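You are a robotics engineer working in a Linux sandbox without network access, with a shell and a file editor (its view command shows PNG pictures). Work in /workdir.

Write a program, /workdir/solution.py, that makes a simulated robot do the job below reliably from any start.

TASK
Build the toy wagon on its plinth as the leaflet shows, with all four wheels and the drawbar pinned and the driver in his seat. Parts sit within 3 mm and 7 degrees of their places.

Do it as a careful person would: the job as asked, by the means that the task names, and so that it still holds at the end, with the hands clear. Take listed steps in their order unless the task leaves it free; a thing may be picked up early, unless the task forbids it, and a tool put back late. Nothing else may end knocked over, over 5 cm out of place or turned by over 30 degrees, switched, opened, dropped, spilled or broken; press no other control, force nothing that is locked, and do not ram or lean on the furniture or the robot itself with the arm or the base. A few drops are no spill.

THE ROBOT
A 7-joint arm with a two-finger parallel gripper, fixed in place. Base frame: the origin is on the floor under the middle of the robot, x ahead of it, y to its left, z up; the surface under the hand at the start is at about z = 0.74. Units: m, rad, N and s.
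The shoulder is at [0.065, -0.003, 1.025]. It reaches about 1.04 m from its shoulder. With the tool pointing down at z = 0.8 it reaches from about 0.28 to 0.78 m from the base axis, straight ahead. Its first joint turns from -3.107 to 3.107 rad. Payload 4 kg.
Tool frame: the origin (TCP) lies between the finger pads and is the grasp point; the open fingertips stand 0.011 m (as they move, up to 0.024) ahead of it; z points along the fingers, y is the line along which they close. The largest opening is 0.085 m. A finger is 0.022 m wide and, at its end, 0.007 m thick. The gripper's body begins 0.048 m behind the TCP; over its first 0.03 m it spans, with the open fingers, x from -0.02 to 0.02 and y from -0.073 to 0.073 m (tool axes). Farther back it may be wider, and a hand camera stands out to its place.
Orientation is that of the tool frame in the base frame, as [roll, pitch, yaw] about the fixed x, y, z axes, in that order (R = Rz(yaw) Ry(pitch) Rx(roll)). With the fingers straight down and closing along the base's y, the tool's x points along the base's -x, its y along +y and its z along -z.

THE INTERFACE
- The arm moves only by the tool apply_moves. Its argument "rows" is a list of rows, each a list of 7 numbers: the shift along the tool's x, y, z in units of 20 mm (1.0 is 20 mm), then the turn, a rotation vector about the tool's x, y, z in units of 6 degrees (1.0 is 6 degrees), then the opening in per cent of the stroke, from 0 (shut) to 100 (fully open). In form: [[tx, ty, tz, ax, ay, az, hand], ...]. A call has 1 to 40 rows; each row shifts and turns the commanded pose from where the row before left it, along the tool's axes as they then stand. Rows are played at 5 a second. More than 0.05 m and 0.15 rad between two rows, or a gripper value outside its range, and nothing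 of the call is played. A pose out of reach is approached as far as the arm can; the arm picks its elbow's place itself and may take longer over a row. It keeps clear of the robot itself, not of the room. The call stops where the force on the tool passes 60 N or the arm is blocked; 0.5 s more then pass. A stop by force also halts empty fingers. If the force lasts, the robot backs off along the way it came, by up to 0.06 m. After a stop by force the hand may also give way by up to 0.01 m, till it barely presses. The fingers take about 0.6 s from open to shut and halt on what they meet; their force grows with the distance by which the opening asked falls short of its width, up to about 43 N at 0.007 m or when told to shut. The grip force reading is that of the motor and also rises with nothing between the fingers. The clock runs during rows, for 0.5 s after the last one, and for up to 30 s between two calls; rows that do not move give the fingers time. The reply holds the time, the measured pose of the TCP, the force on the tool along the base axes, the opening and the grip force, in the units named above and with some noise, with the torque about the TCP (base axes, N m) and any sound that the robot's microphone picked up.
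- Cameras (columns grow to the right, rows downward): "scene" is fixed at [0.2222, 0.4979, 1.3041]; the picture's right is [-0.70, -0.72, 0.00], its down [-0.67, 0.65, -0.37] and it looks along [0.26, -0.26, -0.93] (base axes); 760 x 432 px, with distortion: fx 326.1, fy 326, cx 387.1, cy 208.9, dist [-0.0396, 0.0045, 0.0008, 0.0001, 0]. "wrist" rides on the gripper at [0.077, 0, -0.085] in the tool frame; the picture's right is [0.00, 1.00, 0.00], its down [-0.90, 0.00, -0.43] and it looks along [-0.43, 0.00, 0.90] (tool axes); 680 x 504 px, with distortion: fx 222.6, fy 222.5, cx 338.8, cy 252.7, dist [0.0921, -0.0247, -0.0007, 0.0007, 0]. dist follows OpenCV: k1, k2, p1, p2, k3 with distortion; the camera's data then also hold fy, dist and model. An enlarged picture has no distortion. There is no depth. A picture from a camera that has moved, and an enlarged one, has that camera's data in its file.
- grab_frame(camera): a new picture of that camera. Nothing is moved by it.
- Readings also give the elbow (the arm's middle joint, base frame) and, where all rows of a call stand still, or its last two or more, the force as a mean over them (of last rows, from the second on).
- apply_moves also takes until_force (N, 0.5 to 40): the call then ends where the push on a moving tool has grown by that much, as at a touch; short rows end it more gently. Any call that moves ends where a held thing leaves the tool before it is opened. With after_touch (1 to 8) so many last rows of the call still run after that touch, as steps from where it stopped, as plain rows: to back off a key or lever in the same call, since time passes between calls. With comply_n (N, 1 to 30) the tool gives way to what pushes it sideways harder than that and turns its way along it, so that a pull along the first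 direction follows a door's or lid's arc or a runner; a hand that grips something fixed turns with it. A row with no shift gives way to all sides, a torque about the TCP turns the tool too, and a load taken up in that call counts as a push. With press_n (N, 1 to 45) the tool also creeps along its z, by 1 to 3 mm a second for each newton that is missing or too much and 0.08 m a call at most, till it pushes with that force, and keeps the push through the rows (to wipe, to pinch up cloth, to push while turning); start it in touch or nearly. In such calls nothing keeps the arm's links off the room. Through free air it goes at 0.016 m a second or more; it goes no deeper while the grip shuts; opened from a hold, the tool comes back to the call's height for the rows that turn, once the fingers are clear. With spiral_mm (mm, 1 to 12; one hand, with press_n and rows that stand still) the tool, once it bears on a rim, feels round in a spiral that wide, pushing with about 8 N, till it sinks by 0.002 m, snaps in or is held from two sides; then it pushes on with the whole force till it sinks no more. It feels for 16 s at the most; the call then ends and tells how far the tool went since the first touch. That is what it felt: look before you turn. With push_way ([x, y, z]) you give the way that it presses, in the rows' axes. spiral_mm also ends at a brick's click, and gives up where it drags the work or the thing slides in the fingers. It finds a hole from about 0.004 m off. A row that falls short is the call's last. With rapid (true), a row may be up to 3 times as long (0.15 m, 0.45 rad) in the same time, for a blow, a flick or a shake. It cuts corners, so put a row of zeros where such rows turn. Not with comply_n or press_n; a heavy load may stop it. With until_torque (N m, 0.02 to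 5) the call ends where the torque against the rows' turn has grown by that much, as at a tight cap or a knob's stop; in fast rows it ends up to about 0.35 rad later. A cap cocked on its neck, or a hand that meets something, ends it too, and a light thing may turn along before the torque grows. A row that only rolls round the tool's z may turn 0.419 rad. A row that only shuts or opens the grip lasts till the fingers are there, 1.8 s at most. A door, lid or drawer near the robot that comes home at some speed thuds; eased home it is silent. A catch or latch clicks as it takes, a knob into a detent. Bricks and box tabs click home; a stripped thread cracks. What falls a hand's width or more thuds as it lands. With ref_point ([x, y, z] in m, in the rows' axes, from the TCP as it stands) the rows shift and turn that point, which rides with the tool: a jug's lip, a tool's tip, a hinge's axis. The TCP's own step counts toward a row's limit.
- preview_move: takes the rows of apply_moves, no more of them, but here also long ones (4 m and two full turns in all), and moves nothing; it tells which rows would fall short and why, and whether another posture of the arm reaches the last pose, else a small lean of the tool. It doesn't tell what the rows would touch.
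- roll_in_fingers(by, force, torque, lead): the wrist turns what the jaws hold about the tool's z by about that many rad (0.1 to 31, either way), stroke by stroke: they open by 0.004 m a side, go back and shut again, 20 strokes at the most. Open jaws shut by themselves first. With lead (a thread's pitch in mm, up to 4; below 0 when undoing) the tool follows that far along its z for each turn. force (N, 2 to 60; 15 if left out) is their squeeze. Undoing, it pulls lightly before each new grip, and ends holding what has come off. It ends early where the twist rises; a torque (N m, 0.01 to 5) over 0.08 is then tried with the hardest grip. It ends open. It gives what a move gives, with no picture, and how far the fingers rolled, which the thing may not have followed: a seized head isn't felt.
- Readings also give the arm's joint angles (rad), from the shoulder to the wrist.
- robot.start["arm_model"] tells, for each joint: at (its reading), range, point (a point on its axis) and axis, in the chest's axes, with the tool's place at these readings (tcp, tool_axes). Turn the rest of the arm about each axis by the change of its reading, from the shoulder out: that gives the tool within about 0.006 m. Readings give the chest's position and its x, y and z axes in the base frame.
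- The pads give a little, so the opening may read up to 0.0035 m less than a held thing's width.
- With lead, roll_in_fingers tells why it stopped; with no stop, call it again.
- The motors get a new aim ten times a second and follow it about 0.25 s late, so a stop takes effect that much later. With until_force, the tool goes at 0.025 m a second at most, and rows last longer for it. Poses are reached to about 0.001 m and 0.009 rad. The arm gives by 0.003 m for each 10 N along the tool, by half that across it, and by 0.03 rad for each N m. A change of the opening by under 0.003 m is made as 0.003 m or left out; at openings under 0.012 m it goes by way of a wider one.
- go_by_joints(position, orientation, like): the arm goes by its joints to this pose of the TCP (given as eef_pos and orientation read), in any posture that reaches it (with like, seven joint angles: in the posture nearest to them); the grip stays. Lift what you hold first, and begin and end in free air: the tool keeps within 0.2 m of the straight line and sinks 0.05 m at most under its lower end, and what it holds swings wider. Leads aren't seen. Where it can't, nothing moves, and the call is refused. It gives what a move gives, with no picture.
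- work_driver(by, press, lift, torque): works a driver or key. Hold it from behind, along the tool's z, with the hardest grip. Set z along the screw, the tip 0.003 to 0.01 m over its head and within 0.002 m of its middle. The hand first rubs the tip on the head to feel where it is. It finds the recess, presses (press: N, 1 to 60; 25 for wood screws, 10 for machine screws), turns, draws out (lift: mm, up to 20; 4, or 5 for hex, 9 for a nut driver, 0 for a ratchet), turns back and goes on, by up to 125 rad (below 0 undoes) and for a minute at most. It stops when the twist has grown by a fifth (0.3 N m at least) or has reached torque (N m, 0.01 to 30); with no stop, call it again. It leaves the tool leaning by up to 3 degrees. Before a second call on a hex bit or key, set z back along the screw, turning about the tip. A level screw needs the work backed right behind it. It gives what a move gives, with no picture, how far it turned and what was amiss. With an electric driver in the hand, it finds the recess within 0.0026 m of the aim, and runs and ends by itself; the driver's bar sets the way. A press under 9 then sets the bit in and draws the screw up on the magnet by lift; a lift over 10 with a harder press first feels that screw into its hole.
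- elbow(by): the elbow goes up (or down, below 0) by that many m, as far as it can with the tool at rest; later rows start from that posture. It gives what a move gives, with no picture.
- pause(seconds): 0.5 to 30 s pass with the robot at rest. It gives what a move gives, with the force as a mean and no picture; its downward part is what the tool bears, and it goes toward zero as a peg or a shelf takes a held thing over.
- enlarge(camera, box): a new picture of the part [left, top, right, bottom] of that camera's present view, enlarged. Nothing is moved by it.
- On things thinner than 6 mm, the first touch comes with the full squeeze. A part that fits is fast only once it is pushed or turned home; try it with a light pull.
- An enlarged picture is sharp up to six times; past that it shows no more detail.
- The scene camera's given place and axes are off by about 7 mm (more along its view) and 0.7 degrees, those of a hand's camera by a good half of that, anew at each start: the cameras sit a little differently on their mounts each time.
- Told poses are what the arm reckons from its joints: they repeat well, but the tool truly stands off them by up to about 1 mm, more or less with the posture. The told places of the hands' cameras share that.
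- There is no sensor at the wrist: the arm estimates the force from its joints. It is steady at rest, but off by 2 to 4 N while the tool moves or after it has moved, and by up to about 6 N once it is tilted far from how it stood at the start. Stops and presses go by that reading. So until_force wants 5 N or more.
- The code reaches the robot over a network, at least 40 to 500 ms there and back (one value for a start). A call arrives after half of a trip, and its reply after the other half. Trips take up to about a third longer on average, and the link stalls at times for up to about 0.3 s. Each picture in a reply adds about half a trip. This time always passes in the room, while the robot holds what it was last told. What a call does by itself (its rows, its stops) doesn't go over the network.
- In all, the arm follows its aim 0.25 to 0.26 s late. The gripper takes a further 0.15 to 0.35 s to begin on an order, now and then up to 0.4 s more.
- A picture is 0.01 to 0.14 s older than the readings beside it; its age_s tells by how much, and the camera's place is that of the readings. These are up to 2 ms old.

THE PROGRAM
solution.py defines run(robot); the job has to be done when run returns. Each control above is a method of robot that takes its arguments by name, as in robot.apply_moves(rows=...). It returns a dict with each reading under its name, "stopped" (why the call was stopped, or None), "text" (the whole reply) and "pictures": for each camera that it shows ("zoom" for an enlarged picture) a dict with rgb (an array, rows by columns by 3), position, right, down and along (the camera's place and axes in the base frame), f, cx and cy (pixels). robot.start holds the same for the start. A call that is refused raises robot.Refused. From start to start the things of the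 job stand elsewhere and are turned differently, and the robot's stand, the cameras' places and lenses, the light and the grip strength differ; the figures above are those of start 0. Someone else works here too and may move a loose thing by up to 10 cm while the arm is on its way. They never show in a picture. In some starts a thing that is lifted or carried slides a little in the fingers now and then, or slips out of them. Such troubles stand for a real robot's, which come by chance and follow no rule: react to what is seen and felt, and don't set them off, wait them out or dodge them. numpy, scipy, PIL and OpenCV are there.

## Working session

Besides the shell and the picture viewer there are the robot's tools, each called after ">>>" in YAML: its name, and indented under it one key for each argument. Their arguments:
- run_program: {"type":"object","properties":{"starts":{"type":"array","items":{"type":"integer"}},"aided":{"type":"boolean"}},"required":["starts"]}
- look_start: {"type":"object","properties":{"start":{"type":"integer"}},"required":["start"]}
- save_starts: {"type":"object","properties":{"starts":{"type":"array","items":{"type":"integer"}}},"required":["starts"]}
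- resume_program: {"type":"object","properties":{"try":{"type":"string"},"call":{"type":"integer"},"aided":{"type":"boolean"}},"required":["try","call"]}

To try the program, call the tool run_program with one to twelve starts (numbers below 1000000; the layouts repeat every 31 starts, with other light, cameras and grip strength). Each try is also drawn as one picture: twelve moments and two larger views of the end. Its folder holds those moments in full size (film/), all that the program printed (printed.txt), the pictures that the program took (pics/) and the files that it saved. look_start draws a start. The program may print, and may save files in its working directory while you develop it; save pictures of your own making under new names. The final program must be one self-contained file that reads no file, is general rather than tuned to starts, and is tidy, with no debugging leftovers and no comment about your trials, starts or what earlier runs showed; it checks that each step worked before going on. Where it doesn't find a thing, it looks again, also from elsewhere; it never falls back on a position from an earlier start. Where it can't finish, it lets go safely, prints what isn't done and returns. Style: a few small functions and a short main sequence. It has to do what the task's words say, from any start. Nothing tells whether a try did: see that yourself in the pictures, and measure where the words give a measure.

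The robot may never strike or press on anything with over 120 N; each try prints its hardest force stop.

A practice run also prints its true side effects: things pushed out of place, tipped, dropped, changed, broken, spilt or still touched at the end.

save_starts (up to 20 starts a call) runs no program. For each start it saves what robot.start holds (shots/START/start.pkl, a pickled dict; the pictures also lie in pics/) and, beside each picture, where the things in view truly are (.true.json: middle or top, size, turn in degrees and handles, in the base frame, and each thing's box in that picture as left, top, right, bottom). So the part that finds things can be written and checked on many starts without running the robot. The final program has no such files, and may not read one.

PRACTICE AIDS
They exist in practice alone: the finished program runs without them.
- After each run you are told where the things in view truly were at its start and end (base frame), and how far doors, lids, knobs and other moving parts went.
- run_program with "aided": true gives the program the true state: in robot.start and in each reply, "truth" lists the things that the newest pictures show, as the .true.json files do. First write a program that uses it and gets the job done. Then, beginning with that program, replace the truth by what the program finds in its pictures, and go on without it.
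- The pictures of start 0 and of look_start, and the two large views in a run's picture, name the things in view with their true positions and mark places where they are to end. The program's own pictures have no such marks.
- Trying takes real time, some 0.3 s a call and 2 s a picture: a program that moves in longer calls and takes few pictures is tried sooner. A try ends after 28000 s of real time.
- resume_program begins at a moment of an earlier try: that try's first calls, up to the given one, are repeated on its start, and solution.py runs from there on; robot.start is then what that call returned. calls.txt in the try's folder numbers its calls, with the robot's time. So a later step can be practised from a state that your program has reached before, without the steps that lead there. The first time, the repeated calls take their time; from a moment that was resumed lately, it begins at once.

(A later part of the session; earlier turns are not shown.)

```bash
cd /workdir && cat build.sh && ls -la . src tmp data runs | head -120
```

```text
# notes (mm; chassis frame: origin deck centre, x=u away from robot, y=v left, z absolute)
leaflet: 1 chassis 2 wheels 3 4 pins 4 drawbar 5 its pin 6 stakes 7 rails 8 seat (back toward rails) 9 driver
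deck +-100 x +-40, z799..815; holes (-88,0) (-52,+-18) (-8,+-28) (82,+-28); axles u=+-62 z=787 d12 end 88 pin hole 77.5; blocks +-12 x +-48 z775..799
stands (-50|40,+-195) 64x32x12; stake block 76x76x20 at(-18,322.5); pin blocks u=-130 top 780 holes v=265,305,345,-265,-305; seat block (-160,-152)
mat u-230..115 v+-440 top 752; table 740, edge u=-250; leaflet foot u=137, v 80..430
truth lists max 16 things. pins creep on mat. someone moves parts (seat tipped after move)
#!/bin/bash
# build.sh [dev files...]
cd /workdir
python3 - "$@" <<'P'
import glob,sys
body='\n\n'.join(open(f).read() for f in sorted(glob.glob('src/[0-9]*.py')))
open('lib.py','w').write(body)
open('solution.py','w').write('\n\n'.join([body]+[open(f).read() for f in sys.argv[1:]]))
P
python3 -c "import solution"
.:
total 124
drwxr-xr-x  9 agent agent  4096 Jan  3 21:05 .
drwxr-xr-x 22 root  root   4096 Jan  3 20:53 ..
-rwxr-xr-x  1 agent agent   316 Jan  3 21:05 build.sh
drwxr-xr-x  3 agent agent  4096 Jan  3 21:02 data
-rw-r--r--  1 agent agent 38318 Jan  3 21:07 lib.py
drwxr-xr-x  2 agent agent  4096 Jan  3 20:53 pics
drwxr-xr-x 10 agent agent  4096 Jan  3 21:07 runs
drwxr-xr-x 33 agent agent  4096 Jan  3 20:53 shots
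-rw-r--r--  1 agent agent 39129 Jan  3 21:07 solution.py
drwxr-xr-x  2 agent agent  4096 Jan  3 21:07 src
drwxr-xr-x  3 agent agent  4096 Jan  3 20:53 start0
drwxr-xr-x  2 agent agent  4096 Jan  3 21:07 tmp

data:
total 12
drwxr-xr-x 3 agent agent 4096 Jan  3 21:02 .
drwxr-xr-x 9 agent agent 4096 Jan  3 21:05 ..
drwxr-xr-x 2 agent agent 4096 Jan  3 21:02 m20

runs:
total 40
drwxr-xr-x 10 agent agent 4096 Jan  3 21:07 .
drwxr-xr-x  9 agent agent 4096 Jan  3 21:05 ..
drwxr-xr-x  3 agent agent 4096 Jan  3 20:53 002_start1
drwxr-xr-x  2 agent agent 4096 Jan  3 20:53 004_start0
drwxr-xr-x  2 agent agent 4096 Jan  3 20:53 005_start0
drwxr-xr-x  2 agent agent 4096 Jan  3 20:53 006_start20
drwxr-xr-x  4 agent agent 4096 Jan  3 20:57 007_start6
drwxr-xr-x  4 agent agent 4096 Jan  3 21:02 008_start20
drwxr-xr-x  4 agent agent 4096 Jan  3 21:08 009_start1
drwxr-xr-x  4 agent agent 4096 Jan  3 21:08 009_start5

src:
total 60
drwxr-xr-x 2 agent agent  4096 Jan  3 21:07 .
drwxr-xr-x 9 agent agent  4096 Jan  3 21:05 ..
-rw-r--r-- 1 agent agent  2681 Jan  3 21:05 10_geometry.py
-rw-r--r-- 1 agent agent  8226 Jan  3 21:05 20_shapes.py
-rw-r--r-- 1 agent agent  6955 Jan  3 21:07 25_kit.py
-rw-r--r-- 1 agent agent 11022 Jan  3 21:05 30_vision.py
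-rw-r--r-- 1 agent agent  6989 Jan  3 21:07 40_arm.py
-rw-r--r-- 1 agent agent  2435 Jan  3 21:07 50_bench.py
-rw-r--r-- 1 agent agent   809 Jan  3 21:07 dev_survey.py

tmp:
total 19480
drwxr-xr-x 2 agent agent     4096 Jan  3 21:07 .
drwxr-xr-x 9 agent agent     4096 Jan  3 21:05 ..
-rw-r--r-- 1 agent agent  1042222 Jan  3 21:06 a.png
-rw-r--r-- 1 agent agent   833830 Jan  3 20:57 b.png
-rw-r--r-- 1 agent agent     3294 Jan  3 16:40 base.py
-rw-r--r-- 1 agent agent  1448924 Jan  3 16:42 c.png
-rw-r--r-- 1 agent agent     1665 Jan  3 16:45 cal0.py
-rw-r--r-- 1 agent agent      340 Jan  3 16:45 cal20.pkl
-rw-r--r-- 1 agent agent      908 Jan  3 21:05 dbg.py
-rw-r--r-- 1 agent agent 16549370 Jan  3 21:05 ims.pkl
-rw-r--r-- 1 agent agent     1317 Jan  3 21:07 leaf.py
-rw-r--r-- 1 agent agent     1242 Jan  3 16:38 list.py
-rw-r--r-- 1 agent agent     4176 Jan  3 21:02 meas.py
-rw-r--r-- 1 agent agent     2897 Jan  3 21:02 meas2.py
-rw-r--r-- 1 agent agent      629 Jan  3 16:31 mont.py
-rw-r--r-- 1 agent agent      502 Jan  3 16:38 rect.py
-rw-r--r-- 1 agent agent     2197 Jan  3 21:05 t1.py
-rw-r--r-- 1 agent agent     4715 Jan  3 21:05 t2.py
```

```bash
cd /workdir && cat src/10_geometry.py src/20_shapes.py src/25_kit.py
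```

```text
"""Builds the toy wagon on its plinth, in the order of the leaflet.

Every part is found by fitting its shape to pictures of the hand camera. A planner picks a grip that suits both
where the part lies and where it goes, by way of a holder or a free spot on the mat if it has to. Each part is
measured again in the fingers, put in under a force guard and looked at afterwards.

Lengths are in mm, angles in rad unless named otherwise, and poses are 4 x 4 matrices in the base frame.
"""
from functools import lru_cache
from itertools import product

import cv2
import numpy as np
from scipy.spatial import cKDTree
from scipy.spatial.transform import Rotation

X, Y, Z = np.eye(3)
DEG = np.pi / 180


class Setback(Exception):
    """A step did not work; it may when it is tried afresh."""


# ---------------------------------------------------------------- geometry

def frame(at=(0, 0, 0), turn=(0, 0, 0)):
    pose = np.eye(4)
    pose[:3, :3] = cv2.Rodrigues(np.array(turn, float))[0]
    pose[:3, 3] = at
    return pose


def axes_frame(y, z, at=(0, 0, 0)):
    pose = frame(at)
    pose[:3, :3] = np.column_stack([np.cross(y, z), y, z])
    return pose


def inv(pose):
    return np.linalg.inv(pose)


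def moved(pose, points):
    return np.asarray(points) @ pose[:3, :3].T + pose[:3, 3]


def shifted(poses, by):
    poses = poses.copy()
    poses[..., :3, 3] += by
    return poses


def norm(vectors):
    return np.linalg.norm(vectors, axis=-1)


def unit(vectors):
    return vectors / np.maximum(norm(vectors), 1e-9)[..., None]


def dot(a, b):
    return np.sum(a * b, axis=-1)


def turn_of(pose):
    return Rotation.from_matrix(pose[:3, :3]).as_rotvec()


def turn_between(a, b):
    """The shortest turn that takes direction a to direction b."""
    axis = np.cross(a, b)
    return (unit(axis) if norm(axis) > 1e-9 else X) * np.arctan2(norm(axis), a @ b)


def heading(vector):
    return np.arctan2(vector[..., 1], vector[..., 0])


def line(start, end, step=45.0, turn=0.14):
    """Poses in even steps from start (left out) to end."""
    shift, spin = end[:3, 3] - start[:3, 3], turn_of(inv(start) @ end)
    count = int(np.ceil(max(norm(shift) / step, norm(spin) / turn, 1)))
    return [shifted(start @ frame(turn=spin * k / count), shift * k / count) for k in range(1, count + 1)]


def ring(count):
    angles = (np.arange(count) + 0.5) * 2 * np.pi / count
    return np.column_stack([np.cos(angles), np.sin(angles), np.zeros(count)])


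def middles(length, step):
    """Where the pieces of a length, cut into steps, have their middles, from -1 to 1."""
    count = max(1, int(np.ceil(length / step)))
    return (np.arange(count) + 0.5) * 2 / count - 1
# ---------------------------------------------------------------- shapes

GREY, WOOD, BROWN, RED, BLUE, YELLOW = range(6)
OUTLINE, CREASE, RIM = range(3)
CORNERS = np.array(list(product((-1, 1), repeat=3)))


class Shape:
    """A rigid body: solids that hide and hinder, balls that fill it, hulls to draw it and edge samples to fit it."""

    def __init__(self, step=1.5):
        self.step = step
        self.solids, self.hulls = [], []
        self.balls, self.corners = np.zeros((0, 4)), np.zeros((0, 3))
        self.edges = np.zeros((0, 14))  # point, tangent, the normals of both faces, colour, sort of edge

    def add_edges(self, points, tangents, one, other, colour, sort):
        columns = np.broadcast_arrays(points, tangents, one, other)
        self.edges = np.vstack([self.edges, np.hstack([*columns, np.tile([colour, sort], (len(points), 1))])])

    def add_solid(self, pose, half, is_round, corners, colour):
        self.solids.append((pose, half, is_round))
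        self.hulls.append((corners, colour))
        self.corners = np.vstack([self.corners, corners])
        radius = half.min()
        room = (half - radius) * ((0.7, 0.7, 1) if is_round else 1)
        grid = [np.linspace(-r, r, min(int(np.ceil(1.3 * r / radius)) + 1, 16)) for r in room]
        inner = [[*moved(pose, centre), radius] for centre in product(*grid)]
        outer = [[*corner, 0] for corner in corners[::2 if is_round else 1]]
        self.balls = np.vstack([self.balls, inner, outer])

    def box(self, xs, ys, zs, colour=GREY, at=np.eye(4)):
        low, high = np.sort([xs, ys, zs]).T
        half, pose = (high - low) / 2, at @ frame((high + low) / 2)
        self.add_solid(pose, half, False, moved(pose, CORNERS * half), colour)
        for k, i, j in product(range(3), (-1, 1), (-1, 1)):
            along, one, other = np.roll(pose[:3, :3].T, -k, axis=0) * [[1], [i], [j]]
            a, b, c = np.roll(half, -k)
            points = pose[:3, 3] + one * b + other * c + np.outer(middles(2 * a, self.step) * a, along)
            self.add_edges(points, along, one, other, colour, CREASE)
        return self

    def turned(self, profile, colour=GREY, at=np.eye(4)):
        """A body of revolution about z; the profile lists (height, radius) from the bottom up."""
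        profile = np.array([(profile[0][0], 0), *profile, (profile[-1][0], 0)], float)
        slopes, turn = unit(np.diff(profile, axis=0)), at[:3, :3].T
        for (height, radius), before, after in zip(profile[1:], slopes, slopes[1:]):
            if before[1] * after[0] > before[0] * after[1]:
                out = ring(max(12, int(2 * np.pi * radius / self.step)))
                faces = [(out * rise - Z * flare) @ turn for rise, flare in (before, after)]
                self.add_edges(moved(at, out * radius + Z * height), np.cross(Z, out) @ turn, *faces, colour, OUTLINE)
        for (z0, r0), (z1, r1), (rise, flare) in zip(profile, profile[1:], slopes):
            if z1 > z0:
                corners = moved(at, np.vstack([ring(16) * r0 + Z * z0, ring(16) * r1 + Z * z1]))
                half = np.array([min(r0, r1), min(r0, r1), (z1 - z0) / 2])
                self.add_solid(at @ frame(Z * (z0 + z1) / 2), half, True, corners, colour)
                faces, out = ring(60), unit(ring(60) + np.roll(ring(60), 1, axis=0))
                faces = (faces * rise - Z * flare) @ turn
                for share in (middles(z1 - z0, self.step) + 1) / 2:
                    points = moved(at, out * (r0 + (r1 - r0) * share) + Z * (z0 + (z1 - z0) * share))
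                    self.add_edges(points, (Z * rise + out * flare) @ turn, faces, np.roll(faces, 1, axis=0),
                                   colour, OUTLINE)
        return self

    def hole(self, centre, radius, colour=GREY, facing=Z):
        out = moved(frame(turn=turn_between(Z, facing)), ring(20))
        self.add_edges(centre + out * radius, np.cross(facing, out), facing, -out, colour, RIM)
        return self

    @property
    def middle(self):
        return (self.corners.min(axis=0) + self.corners.max(axis=0)) / 2


class Thing:
    """A shape at a pose."""

    def __init__(self, shape, pose):
        self.shape, self.pose = shape, pose

    @property
    def middle(self):
        return moved(self.pose, self.shape.middle)

    @property
    def corners(self):
        return moved(self.pose, self.shape.corners)

    def distance(self, points):
        """How far the points are from the surface, below 0 inside."""
        nearest = np.full(len(points), np.inf)
        for pose, half, is_round in self.shape.solids:
            over = np.abs(moved(inv(self.pose @ pose), points))
            over = np.column_stack([norm(over[:, :2]), over[:, 2]]) - half[1:] if is_round else over - half
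            nearest = np.minimum(nearest, norm(np.maximum(over, 0)) + np.minimum(over.max(axis=1), 0))
        return nearest

    def hides(self, points, eye, grown):
        """Which of the points the thing, grown by a margin, hides from the eye."""
        hidden = np.zeros(len(points), bool)
        for pose, half, is_round in self.shape.solids:
            back, half = inv(self.pose @ pose), half + grown
            start = moved(back, points)
            way = moved(back, eye) - start + 1e-9
            enter, leave = np.sort([(-half - start) / way, (half - start) / way], axis=0)
            if is_round:
                a, b = dot(way[:, :2], way[:, :2]), dot(way[:, :2], start[:, :2])
                root = np.sqrt(np.maximum(b * b - a * (dot(start[:, :2], start[:, :2]) - half[0] ** 2), 0))
                enter[:, :2], leave[:, :2] = ((-b - root) / a)[:, None], ((-b + root) / a)[:, None]
            hidden |= np.maximum(enter.max(axis=1), 0) < np.minimum(leave.min(axis=1), 1)
        return hidden


def clearance(balls, poses, things, enough=12.0):
    """For each pose of a body of balls, its gap to the nearest of the things, up to enough."""
    poses = np.asarray(poses).reshape(-1, 4, 4)
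    points = (balls[:, :3] @ poses[:, :3, :3].transpose(0, 2, 1) + poses[:, None, :3, 3]).reshape(-1, 3)
    radii = np.tile(balls[:, 3], len(poses))
    gaps = np.full(len(poses), float(enough))
    for thing in things:
        low, high = thing.corners.min(axis=0) - enough, thing.corners.max(axis=0) + enough
        near = np.flatnonzero(points[:, 2] - radii < high[2])
        for k in (0, 1):
            near = near[(points[near, k] + radii[near] > low[k]) & (points[near, k] - radii[near] < high[k])]
        if len(near):
            np.minimum.at(gaps, near // len(balls), thing.distance(points[near]) - radii[near])
    return gaps


# ---------------------------------------------------------------- the hand

STROKE = 85.0
PAD_HALF_WIDTH = 11.0
PLAY = 9.0  # by how much the fingers stand wider than a part as they come and go


def fingertip(opening):
    """How far the fingertips stand ahead of the tool's origin; they swing on links."""
    return np.sqrt(57.15 ** 2 - (opening / 2 - 5.7) ** 2) - 32.9


@lru_cache(None)
def finger_shape(opening):
    shape, tip, pad = Shape(step=100), fingertip(opening), opening / 2
    for side in (frame(), frame(turn=Z * np.pi)):
        shape.box((-PAD_HALF_WIDTH, PAD_HALF_WIDTH), (pad, pad + 7), (tip - 38, tip), at=side)
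        shape.box((-8, 8), (pad + 3, pad + 14), (tip - 40, tip - 7), at=side)
        shape.box((-15, 15), (pad + 2, pad + 32), (tip - 58, tip - 37), at=side)
        for width, start, end in ((20, (13, -84), (pad + 8, tip - 38)), (15, (57, -82), (pad + 27, tip - 48))):
            start, end = np.r_[0, start], np.r_[0, end]
            link = side @ frame(start, turn_between(Z, unit(end - start)))
            shape.box((-width, width), (-7, 10), (-6, norm(end - start)), at=link)
    return shape.box((-21, 21), (-42, 42), (-90, -48))


@lru_cache(None)
def hand_balls(opening):
    """The fingers with the gripper's body, the wrist and the cameras on both sides."""
    body = Shape(step=100).turned([(-150, 44), (-76, 44)]).turned([(-360, 52), (-150, 52)])
    body.box((-95, -40), (-50, 50), (-205, -140))
    body.box((-25, 25), (-25, 25), (-30, 4), at=frame((77, 0, -85), Y * -25.5 * DEG))
    return np.vstack([finger_shape(opening).balls, body.balls])
# ---------------------------------------------------------------- the kit

# The wagon's frame has its origin in the middle of the deck's top, x toward the tail and z up.
BENCH_HEIGHT = 740.0
MAT, BENCH, AXLE = -63.0, -75.0, -28.0
MAT_X, MAT_Y = (-230, 115), (-440, 440)
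AXLE_ENDS = list(product((62, -62), (1, -1)))
HITCH_HOLE = (-88, 0)
SEAT_HOLES = [(-52, 18), (-52, -18)]
STAKE_HOLES = list(product((82, -8), (28, -28)))
DECK_HOLES = np.array([HITCH_HOLE, *SEAT_HOLES, *STAKE_HOLES], float)


def chassis_shape():
    shape = Shape(step=2.5).box((-100, 100), (-40, 40), (-16, 0), WOOD).box((-100, -74), (-20, 20), (-35, -16), WOOD)
    for (x, y), radius in zip(DECK_HOLES, (2.8, 4.3, 4.3, 5.3, 5.3, 5.3, 5.3)):
        shape.hole((x, y, 0), radius, WOOD)
    for x in (-62, 62):
        shape.box((x - 12, x + 12), (-48, 48), (-40, -16), WOOD)
    for x, side in AXLE_ENDS:
        shape.turned([(47, 6), (86.5, 6), (88, 4.5)], WOOD, frame((x, 0, AXLE), X * -side * np.pi / 2))
        out = ring(20)
        rim = out * 2.65 + np.outer(np.sqrt(36 - (2.65 * out[:, 0]) ** 2), Z) + (x, side * 77.5, AXLE)
        shape.add_edges(rim, unit(np.roll(rim, 1, axis=0) - np.roll(rim, -1, axis=0)), Z, -out, WOOD, RIM)
    return shape


def block_shape(half_x, half_y, height, holes=(), radius=0):
    shape = Shape(step=2.5).box((-half_x, half_x), (-half_y, half_y), (-height, 0))
    for x, y in holes:
        shape.hole((x, y, 0), radius)
    return shape


class Kind:
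    """A sort of part: its shape, the turns that leave it the same, the ways it can lie and the ways to grip it."""

    def __init__(self, name, count, colour, shape, same, ups):
        self.name, self.count, self.colour, self.shape = name, count, colour, shape
        self.is_round = same is None
        turns = [Z * k * 15 * DEG for k in range(24)] if self.is_round else [0 * Z, *(axis * np.pi for axis in same)]
        self.same = np.array([frame(turn=turn) for turn in turns])
        self.ups = unit(np.array(ups, float))
        self.grips, self.widths, self.costs = np.zeros((0, 4, 4)), np.zeros(0), np.zeros(0)

    def grip(self, points, width, closing, toward, reach, leans, cost=0.0):
        """Adds grips about the points. The tool leans off toward by the leans (degrees, either way) about the
        closing line, and the foremost corner of the pads gets by reach beyond the point."""
        for point, lean, flip in product(points, sorted({*leans, *(-np.array(leans))}), (1, -1)):
            sin, cos = abs(np.sin(lean * DEG)), np.cos(lean * DEG)
            tool = axes_frame(closing * flip, moved(frame(turn=closing * lean * DEG), toward), point)
            inset = min(PAD_HALF_WIDTH, reach / 2 / max(sin, 1e-6))
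            aside = (PAD_HALF_WIDTH - inset) * np.sign(tool[:3, 0] @ toward)
            tool = tool @ frame((-aside, 0, (reach - inset * sin) / cos - fingertip(width)))
            self.grips = np.append(self.grips, [tool], axis=0)
            self.widths, self.costs = np.append(self.widths, width), np.append(self.costs, cost)
        return self

    def lying(self, up, yaw, at):
        """Its pose when it rests with that direction up and its middle over a point of a level surface."""
        pose = frame(turn=Z * yaw) @ frame(turn=turn_between(up, Z))
        middle = moved(pose, self.shape.middle)
        return shifted(pose, at - np.r_[middle[:2], moved(pose, self.shape.corners)[:, 2].min()])


def pin_kind():
    shape = Shape(1.0).turned([(0, 1.3), (3, 2.5), (26, 2.5), (26, 4), (33, 4), (33, 6.5), (34, 7), (43.5, 7),
                               (45, 6.2), (46, 4.2)], BROWN)
    kind = Kind("linchpin", 5, BROWN, shape, None, [X, -Z])
    kind.grip([(0, 0, 38.5)], 14, Y, -X, 5.5, (0, 15, 30, 38, 45, 52, 60))
    kind.grip([(x, 0, 38.5) for x in (-4, 4)], 14, Y, -Z, 5.5, (0, 8))
    kind.grip([(0, 0, 38.5)], 14, Y, -Z, 5.5, (0, 16, 24))
    kind.grip([(0, 0, 13)], 5, Y, -X, 5.0, (0, 20, 45), 4)
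    return kind.grip([(0, 0, 12)], 5, Y, Z, 8.0, (0, 20), 4)


def wheel_kind():
    shape = Shape(2.0).turned([(-12, 10), (-11, 11), (-6, 11), (-6, 27.5), (-4.5, 29), (4.5, 29), (6, 27.5), (6, 11),
                               (11, 11), (12, 10)], RED)
    kind = Kind("wheel", 4, RED, shape, None, [X, Z, (0.33, 0, 0.94)])
    kind.grip([(0, 0, 0)], 58, Y, -X, 12.0, (0, 8, 16))
    return kind.grip([(0, 0, 0)], 58, Y, -Z, 9.0, (0, 20, 35, 45, 55), 1)


def stake_kind():
    shape = Shape().turned([(0, 3.5), (1.5, 5), (11, 5), (11, 7.5), (18, 7.5), (19.5, 6.3), (24, 7.5), (44, 7.5),
                            (48.5, 6.3), (50, 7.5), (56, 7.5), (56, 5), (66.5, 5), (68, 3.5)], WOOD)
    kind = Kind("stake", 4, WOOD, shape, None, [X])
    kind.grip([(0, 0, 46)], 15, Y, -Z, 12.0, (0, 10, 20, 30))
    return kind.grip([(0, 0, 36)], 15, Y, -X, 6.0, (0, 20, 35, 45, 55), 1)


def driver_kind():
    shape = Shape().turned([(0, 8.5), (1.5, 10), (27, 10), (30, 8), (32, 5.5)], YELLOW)
    shape.turned([(32, 5.5), (33.5, 7.6), (36, 9), (40, 9), (44, 7.5)], WOOD)
    shape.turned([(44, 12), (46, 12), (46, 8), (52, 7.1), (53, 6)], GREY)
    kind = Kind("driver", 1, YELLOW, shape, None, [Z, (1, 0, 0.047)])
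    kind.grip([(0, 0, 45)], 24, Y, -Z, 9.0, (0, 10, 20, 30), 1)
    return kind.grip([(0, 0, 20)], 20, Y, -X, 7.0, (0, 20, 35, 45))


def rail_kind():
    shape = Shape(2.5).box((-61, 61), (-10, 10), (-5.5, 5.5), BLUE)
    for x, side in product((-45, 45), (1, -1)):
        shape.hole((x, 0, 5.5 * side), 5.5, BLUE, Z * side)
    kind = Kind("side rail", 2, BLUE, shape, (X, Y, Z), [Z, Y])
    for x, cost in ((0, 0), (22, 1.5), (48, 5)):
        kind.grip([(x, 0, 0)], 20, Y, -Z, 4.0, (0, 10, 20, 30, 40), cost)
    return kind


def drawbar_kind():
    shape = Shape(2.0).box((-80, 11), (-8, 8), (-5, 5), BLUE).box((11, 14), (-7.2, 7.2), (-4.1, 4.1), BLUE)
    shape.box((-92, -80), (-24, 24), (-5, 5), BLUE).hole(Z * 5, 3.3, BLUE).hole(Z * -5, 3.3, BLUE, -Z)
    kind = Kind("drawbar", 1, BLUE, shape, (X,), [Z])
    kind.grip([(-50, 0, 0)], 16, Y, -Z, 3.5, (0, 10, 20, 30, 40))
    kind.grip([(-86, 0, 0)], 48, Y, -Z, 3.5, (0, 15, 30), 4)
    return kind.grip([(-5, 0, 0)], 16, Y, -Z, 3.5, (0, 15, 30, 40), 4)


def seat_kind():
    shape = Shape().box((-15, 15), (-28, 28), (0, 18), BLUE).box((11.5, 15), (-28, 28), (18, 32), BLUE)
    shape.hole(Z * 18, 10.9, BLUE)
    for y in (-18, 18):
        shape.turned([(-10, 2.8), (-8.8, 4), (0, 4)], WOOD, frame(Y * y))
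    ups = [Z, (-0.63, 0, 0.77), (0.63, 0, 0.77), -X, X, (0.47, 0, -0.88), Y, -Y]
    kind = Kind("seat", 1, BLUE, shape, (), ups)
    kind.grip([(0, 0, 9)], 56, Y, -Z, 6.5, (0, 10, 20, 30, 40))
    for toward in (X, -X, Z):
        kind.grip([(0, 0, 9)], 56, Y, toward, 7.0, (0, 20, 40), 2)
    return kind


CHASSIS = chassis_shape()
PIN, WHEEL, STAKE, DRIVER = pin_kind(), wheel_kind(), stake_kind(), driver_kind()
RAIL, DRAWBAR, SEAT = rail_kind(), drawbar_kind(), seat_kind()
KINDS = (WHEEL, STAKE, RAIL, DRAWBAR, SEAT, DRIVER, PIN)
```

```bash
cd /workdir && cat src/30_vision.py src/40_arm.py
```

```text
# ---------------------------------------------------------------- seeing

# For each colour, the range of log(red / green) and of log(green / blue) once the mat is made neutral.
HUES = np.array([(-0.2, 0.15, -0.2, 0.2), (0.05, 0.6, 0.05, 0.9), (0.22, 0.9, 0.0, 0.7), (0.6, 9, -1, 1),
                 (-9, -0.2, -9, -0.12), (0.0, 0.8, 0.75, 9)])


def likeness(rgb, colour):
    """From 0 to 1, how much the pixels look like the colour."""
    logs, hues = np.log(rgb + 5), HUES[colour]
    warm, gold = logs[..., 0] - logs[..., 1], logs[..., 1] - logs[..., 2]
    inside = np.minimum(np.minimum(warm - hues[..., 0], hues[..., 1] - warm),
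                        np.minimum(gold - hues[..., 2], hues[..., 3] - gold))
    return np.clip(0.5 + inside / 0.12, 0, 1)


class View:
    """A picture without distortion, with the poses of the camera and the fingers as it was taken."""

    def __init__(self, picture, camera, fingers, white):
        self.rgb = (picture["rgb"] / white).astype(np.float32)
        self.f, self.centre = picture["f"], np.array([picture["cx"], picture["cy"]])
        self.size = np.array(self.rgb.shape[1::-1])
        self.camera, self.fingers = camera, fingers
        self.blurs = {}

    @property
    def eye(self):
        return self.camera[:3, 3]

    def pixels(self, points):
        local = moved(inv(self.camera), points)
        return self.centre + self.f * local[..., :2] / np.maximum(local[..., 2:], 1)

    def ray(self, pixel):
        return unit(self.camera[:3, :3] @ np.r_[(pixel - self.centre) / self.f, 1])

    def at_height(self, pixel, height):
        ray = self.ray(pixel)
        return self.eye + ray * (height - self.eye[2]) / ray[2]

    def colours(self, pixels, blur=0.7):
        if blur not in self.blurs:
            self.blurs[blur] = cv2.GaussianBlur(self.rgb, (0, 0), blur)
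        return cv2.remap(self.blurs[blur], pixels.astype(np.float32), None, cv2.INTER_LINEAR,
                         borderMode=cv2.BORDER_REPLICATE)

    def shows(self, points, things=()):
        """Which of the points are in the picture, with neither the fingers nor the things before them."""
        pixels = self.pixels(points)
        seen = np.all((pixels > 3) & (pixels < self.size - 4), axis=1)
        for thing in (self.fingers, *things):
            outline = self.pixels(thing.corners)
            near = seen & np.all((pixels > outline.min(axis=0) - 15) & (pixels < outline.max(axis=0) + 15), axis=1)
            if near.any():
                ahead = points[near] + 2.5 * unit(self.eye - points[near])
                seen[near] = ~thing.hides(ahead, self.eye, 0.6)
        return seen

    def draw(self, mask, thing, colour=None, origin=0, scale=1.0):
        """Fills the thing's outline, or that of its pieces of one colour, into a mask."""
        for corners, own in thing.shape.hulls:
            if colour in (None, own):
                pixels = np.clip((self.pixels(moved(thing.pose, corners)) - origin) * scale, -9000, 9000)
                cv2.fillConvexPoly(mask, cv2.convexHull(np.round(pixels * 8).astype(np.int32)), 1, shift=3)
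        return mask


def visible_edges(thing, view, others):
    """The edge samples that the view should show: points, outward normals across the line of sight, colours, sorts."""
    edges = thing.shape.edges
    sight = unit(moved(inv(thing.pose), view.eye) - edges[:, :3])
    one, other = dot(sight, edges[:, 6:9]), dot(sight, edges[:, 9:12])
    sorts = np.where((one * other < 0) & (edges[:, 13] != RIM), OUTLINE, edges[:, 13])
    keep = np.choose(sorts.astype(int), [one * other < 0, np.minimum(one, other) > 0.15, one > 0.2])
    away = np.where(((one > other) | (sorts == RIM))[:, None], edges[:, 9:12], edges[:, 6:9])[keep]
    edges, sorts, out = edges[keep], sorts[keep], unit(np.cross(edges[keep, 3:6], sight[keep]))
    out = (out * np.sign(dot(out, away))[:, None]) @ thing.pose[:3, :3].T
    points = moved(thing.pose, edges[:, :3])
    off = moved(thing.pose, edges[:, :3] + 0.3 * unit(edges[:, 6:9] + edges[:, 9:12]))
    keep = view.shows(points, others) & ~thing.hides(off + 0.2 * out * (sorts == OUTLINE)[:, None], view.eye, 0)
    return points[keep], out[keep], edges[keep, 12].astype(int), sorts[keep]


def match_edges(thing, view, others, reach):
    """Looks for each visible edge sample within reach. Gives points, normals, how far along its normal each edge
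    was found, whether it was found, and how long a pixel is there."""
    points, out, colours, sorts = visible_edges(thing, view, others)
    if not len(points):
        return points, out, np.zeros(0), np.zeros(0, bool), np.ones(0)
    pixels = view.pixels(points)
    across = unit((out @ view.camera[:3, :3])[:, :2])
    grain = 0.1 / dot(view.pixels(points + 0.1 * out) - pixels, across)
    stride = max(1, int(round(reach / np.median(grain) / 12)))
    span = int(np.clip(reach / np.median(grain) / stride, 3, 18))
    steps = np.arange(-span - 3, span + 4) * stride
    track = pixels[:, None] + steps[:, None] * across[:, None]
    beside = (across @ [[0, 1], [-1, 0]])[:, None] * 1.5
    rgb = sum(view.colours(track + k * beside, 0.7 * min(stride, 3)) for k in (-1, 0, 1)) / 3
    like = likeness(rgb, colours[:, None])
    slope = norm(rgb[:, 2:] - rgb[:, :-2])
    strength = slope / (norm(rgb[:, 1:-1]) + 40)
    before, here, after = slope[:, 1:-3], slope[:, 2:-2], slope[:, 3:-1]
    merit = np.sqrt(strength[:, 2:-2]) * ((here >= before) & (here > after) & (strength[:, 2:-2] > 0.025))
    merit *= like[:, :-6] * (1 - 0.6 * like[:, 6:] * (sorts == OUTLINE)[:, None])
    merit *= (sorts != RIM)[:, None] | (norm(rgb[:, 5:-1]) < norm(rgb[:, 1:-5]))
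    merit *= np.exp(-0.7 * np.linspace(-1, 1, 2 * span + 1) ** 2)
    best = np.arange(len(points)), merit.argmax(axis=1)
    fine = (after[best] - before[best]) / np.maximum(4 * here[best] - 2 * before[best] - 2 * after[best], 1e-6)
    return points, out, (steps[3:-3][best[1]] + stride * np.clip(fine, -1, 1)) * grain, merit[best] > 0.03, grain


def levers(pivot, points, normals):
    """How far the points go along their normals for a shift and turn of the pivot's frame."""
    normals = normals @ pivot[:3, :3]
    return np.hstack([normals, np.cross(moved(inv(pivot), points), normals)])


def robust_step(rows, gaps, noise, state, spread, reach):
    """The change of state that closes most of the gaps, where the state is expected within spread of 0."""
    step, share = np.zeros(len(state)), min(1.0, 60 / max(len(gaps), 1))
    for scale in (reach, reach / 2, reach / 4, reach / 6):
        scale = np.maximum(scale, 1.5 * noise)
        weights = share / np.maximum(noise, scale / 3) ** 2 / (1 + ((gaps - rows @ step) / scale) ** 2) ** 2
        step = np.linalg.solve(rows.T * weights @ rows + np.diag(spread ** -2.0),
                               rows.T @ (weights * gaps) - state / spread ** 2)
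    return step


def reaches(first):
    return [first] + [first * 0.6 ** k for k in range(12) if first * 0.6 ** k > 0.6] + [0.6, 0.5]


def fit(thing, views, spread, others=(), reach=4.0, pivot=None):
    """Fits a thing's edges to the views. spread tells by how much it may be off, in mm and degrees along the pivot's
    axes. Gives the pose and the share of the edges that lie where they should."""
    pivot = frame(thing.middle) if pivot is None else pivot
    spread = np.array(spread) * (1, 1, 1, DEG, DEG, DEG)
    state, trial = np.zeros(6), Thing(thing.shape, thing.pose)
    for reach in reaches(reach):
        matches = [match_edges(trial, view, others, reach) for view in views]
        points, out, gaps, found, grain = (np.concatenate(column) for column in zip(*matches))
        if found.sum() < 12:
            return thing.pose, 0.0
        rows = levers(pivot @ frame(state[:3]), points, out)
        step = robust_step(rows[found], gaps[found], 0.06 + 0.4 * grain[found], state, spread, reach)
        state += step
        trial.pose = pivot @ frame(state[:3], state[3:]) @ inv(pivot) @ thing.pose
    return trial.pose, np.mean(found & (np.abs(gaps - rows @ step) < 0.3 + 0.8 * grain))


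def fit_mount(chassis, views):
    """Fits the chassis and the error of the camera's mounting together, to views with the hand turned differently."""
    spread = np.array([20, 20, 0.1, 0.004, 0.004, 0.2, 6, 6, 6, 0.015, 0.015, 0.015])
    state, start, cameras = np.zeros(12), chassis.pose, [view.camera for view in views]
    for reach in [9.0, *reaches(9.0)]:
        columns = []
        for view in views:
            points, out, gaps, found, grain = match_edges(chassis, view, (), reach)
            rows = np.hstack([levers(chassis.pose, points, out), -levers(view.camera, points, out)])
            columns.append((rows, gaps, found, grain))
        rows, gaps, found, grain = (np.concatenate(column) for column in zip(*columns))
        state += robust_step(rows[found], gaps[found], 0.4 * grain[found], state, spread, reach)
        chassis.pose, error = start @ frame(state[:3], state[3:6]), frame(state[6:9], state[9:])
        for view, camera in zip(views, cameras):
            view.camera = camera @ error
    return error, np.mean(found & (np.abs(gaps) < 0.3 + 0.8 * grain))


def plan_view(view, pose, xs, ys):
    """The picture laid out on the xy plane of a pose, at one pixel a millimetre."""
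    x, y = np.meshgrid(np.arange(*xs, dtype=np.float32), np.arange(*ys, dtype=np.float32))
    pixels = view.pixels(moved(pose, np.dstack([x, y, 0 * x])))
    return view.colours(pixels) * np.all((pixels > 0) & (pixels < view.size), axis=-1)[..., None]


def spot_deck(view, height):
    """The pose of the deck from the pattern of its holes, or None; height is about where its top is."""
    corner = np.round(view.eye[:2]) - 700
    plan = plan_view(view, frame((*corner, height)), (0, 1400), (0, 1400))
    filled = cv2.morphologyEx(plan, cv2.MORPH_CLOSE, np.ones((17, 17), np.uint8))
    dark = (plan[..., 0] < 0.68 * filled[..., 0]) & (filled[..., 0] > 1.25 * filled[..., 2])
    _, _, stats, centres = cv2.connectedComponentsWithStats(dark.astype(np.uint8))
    centres = centres[(stats[:, 4] > 8) & (stats[:, 2:4].max(axis=1) < 20)] + corner
    if len(centres) < 6:
        return None
    spots, holes, tree = centres @ (1, 1j), DECK_HOLES @ (1, 1j), cKDTree(centres)
    best, pose = 0, None
    for a, b in ((1, 4), (2, 3), (3, 6)):
        turns = (spots[None] - spots[:, None]) / (holes[b] - holes[a])
        for i, j in np.argwhere(np.abs(np.abs(turns) - 1) < 0.15):
            expected = spots[i] + turns[i, j] * (holes - holes[a])
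            misses, nearest = tree.query(np.column_stack([expected.real, expected.imag]))
            merit = np.sum(np.maximum(3 - misses, 0))
            if np.sum(misses < 2.5) >= 6 and merit > best:
                turn, at = np.polyfit(holes[misses < 2.5], spots[nearest[misses < 2.5]], 1)
                middle = view.eye + ((at.real, at.imag, height) - view.eye) / abs(turn)
                best, pose = merit, frame(middle, Z * np.angle(turn))
    return pose
# ---------------------------------------------------------------- the arm

def camera_pose(picture):
    along = unit(np.array(picture["along"], float))
    return axes_frame(unit(np.cross(along, picture["right"])), along, 1000 * np.array(picture["position"]))


def upright(spin, at=(0, 0, 0)):
    """The tool pointing down, with the camera's side toward that heading."""
    return frame(at, Z * spin) @ frame(turn=X * np.pi)


class Arm:
    """Moves and pictures. Every move starts from the last reading, so errors do not add up."""

    def __init__(self, robot):
        self.robot, self.asked = robot, STROKE
        self.note(robot.start)
        self.lens = robot.start["pictures"]["wrist"]
        self.mount, self.mount_error = inv(self.tool) @ camera_pose(self.lens), np.eye(4)
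        self.white = np.ones(3)
        model = robot.start["arm_model"]
        shoulder, elbow, wrist, tcp = 1000 * np.array([*model["point"][1::2], model["tcp"]])
        self.links = norm(elbow - shoulder), norm(wrist - elbow), norm(tcp - wrist)
        self.shoulder = 1000 * np.array(robot.start["chest position"]) + shoulder @ np.array(robot.start["chest axes"])

    def note(self, reply):
        turn = Rotation.from_euler("xyz", reply["orientation"]).as_rotvec()
        self.tool = frame(1000 * np.array(reply["eef_pos"]), turn)
        self.opening = 1000 * reply["opening"]
        self.force, self.joints = np.array(reply["wrist_force"]), np.array(reply["joint angles"])
        return not reply["stopped"]

    def follow(self, poses, **options):
        """Goes through the poses, a row each. Tells whether nothing stopped it."""
        for first in range(0, len(poses), 40):
            piece = poses[first:first + 40]
            steps = [inv(a) @ b for a, b in zip([self.tool, *piece], piece)]
            rows = [np.r_[step[:3, 3] / 20, turn_of(step) / (6 * DEG), 100 * self.asked / STROKE] for step in steps]
            if not self.note(self.robot.apply_moves(rows=np.round(rows, 5).tolist(), **options)):
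                return False
        return True

    def move(self, pose, step=45.0, **options):
        return self.follow(line(self.tool, pose, step), **options)

    def set_fingers(self, opening):
        self.asked = min(opening, STROKE)
        self.follow([self.tool])

    def posture(self, tools):
        """Joint angles that reach the poses with the elbow straight up, and how far the wrist is from the shoulder."""
        upper, fore, hand = self.links
        y, z = tools[..., :3, 1], tools[..., :3, 2]
        wrist = tools[..., :3, 3] - hand * z - self.shoulder
        span, ahead, side = norm(wrist), unit(wrist), unit(np.cross(Z, wrist))
        rise, drop = (np.arccos(np.clip((a * a + span ** 2 - b * b) / (2 * a * span), -1, 1))
                      for a, b in ((upper, fore), (fore, upper)))
        forearm = ahead * np.cos(drop)[..., None] - np.cross(ahead, side) * np.sin(drop)[..., None]
        hinge = unit(np.cross(forearm, z))
        hinge = hinge * np.where(dot(hinge, side) < 0, -1, 1)[..., None]
        about = [np.arctan2(dot(np.cross(a, b), axis), dot(a, b))
                 for a, b, axis in ((side, hinge, -forearm), (forearm, z, hinge), (-hinge, y, -z))]
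        lower = [heading(wrist), np.arccos(ahead[..., 2]) - rise, 0 * span, rise + drop]
        return np.stack(lower + about, axis=-1), span

    def strain(self, tools):
        """How awkward the poses are for the arm; endless where they are out of reach or lean too far."""
        joints, span = self.posture(tools)
        twist, bend, roll = (np.abs(joints[..., k]) / DEG for k in (4, 5, 6))
        spare = sum(self.links[:2]) - span
        lean = np.arccos(np.clip(-tools[..., 2, 2], -1, 1)) / DEG
        excesses = ((45 - spare) / 18, (330 - span) / 35, (twist - 55) / 20, (25 - bend) / 18, (roll - 135) / 22)
        cost = sum(np.maximum(excess, 0) ** 2 for excess in excesses) + (lean / 30) ** 2
        return np.where((spare > 7) & (span > 258) & (bend < 113) & (lean < 61), cost, np.inf)

    def roll(self, tools, near=None):
        """How far the poses are rolled from where the last joint is at its middle, counted the short way to near."""
        joints = self.posture(tools)[0]
        x, z = tools[..., :3, 0], tools[..., :3, 2]
        roll = heading(x - z * x[..., 2:] / (z[..., 2:] - 1.000001)) - joints[..., 0]
        near = joints[..., 6] if near is None else near
        return near + (roll - near + np.pi) % (2 * np.pi) - np.pi

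    def swing(self, start, end):
        """Poses from start to end, rolling the way round that the last joint allows."""
        ends = [np.r_[pose[:3, 3], turn_between(-Z, pose[:3, 2]), self.roll(pose, near) + self.posture(pose)[0][0]]
                for pose, near in ((start, self.joints[6]), (end, None))]
        change = ends[1] - ends[0]
        count = int(max(norm(change[:3]) / 40, (norm(change[3:6]) + abs(change[6])) / 0.14)) + 1
        return [frame(v[:3], v[3:6]) @ upright(v[6]) for v in np.linspace(*ends, count + 1)[1:]]

    def is_at(self, pose):
        return norm(pose[:3, 3] - self.tool[:3, 3]) < 8 and norm(turn_of(inv(pose) @ self.tool)) < 2 * DEG

    def unwind(self, pose):
        """Goes to a pose in free air by the joints, into a plain posture."""
        orientation = Rotation.from_matrix(pose[:3, :3]).as_euler("xyz")
        try:
            self.note(self.robot.go_by_joints(position=(pose[:3, 3] / 1000).tolist(), orientation=orientation.tolist(),
                                              like=np.clip(self.posture(pose)[0], -2.9, 2.9).tolist()))
        except self.robot.Refused as refusal:
            raise Setback(f"the arm finds no way there ({refusal})") from refusal

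    def look(self, points=None, margin=6):
        """A picture from the hand, enlarged as far as it still takes in the points."""
        size = np.array(self.lens["rgb"].shape[1::-1])
        middle = half = size / 2
        if points is not None:
            local = moved(inv(self.tool @ self.mount @ self.mount_error), points)
            slopes = np.clip(local[:, :2] / np.maximum(local[:, 2:], 1), -1.5, 1.5)
            bulge = np.polyval([*self.lens.get("dist", (0, 0))[1::-1], 1], np.minimum(dot(slopes, slopes), 2))
            pixels = np.clip(self.lens["f"] * slopes * bulge[:, None] + (self.lens["cx"], self.lens["cy"]), 0, size)
            half = size / 2 * np.clip(((np.ptp(pixels, axis=0) + 2 * margin) / size).max(), 1 / 6, 1)
            middle = np.clip((pixels.min(axis=0) + pixels.max(axis=0)) / 2, half, size - half)
        box = [int(round(edge)) for edge in (*(middle - half), *(middle + half))]
        return self.view_of(self.robot.enlarge(camera="wrist", box=box)["pictures"]["zoom"])

    def view_of(self, picture):
        camera = camera_pose(picture)
        self.tool = camera @ inv(self.mount)
        fingers = Thing(finger_shape(round(self.opening)), self.tool)
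        return View(picture, camera @ self.mount_error, fingers, self.white)
```

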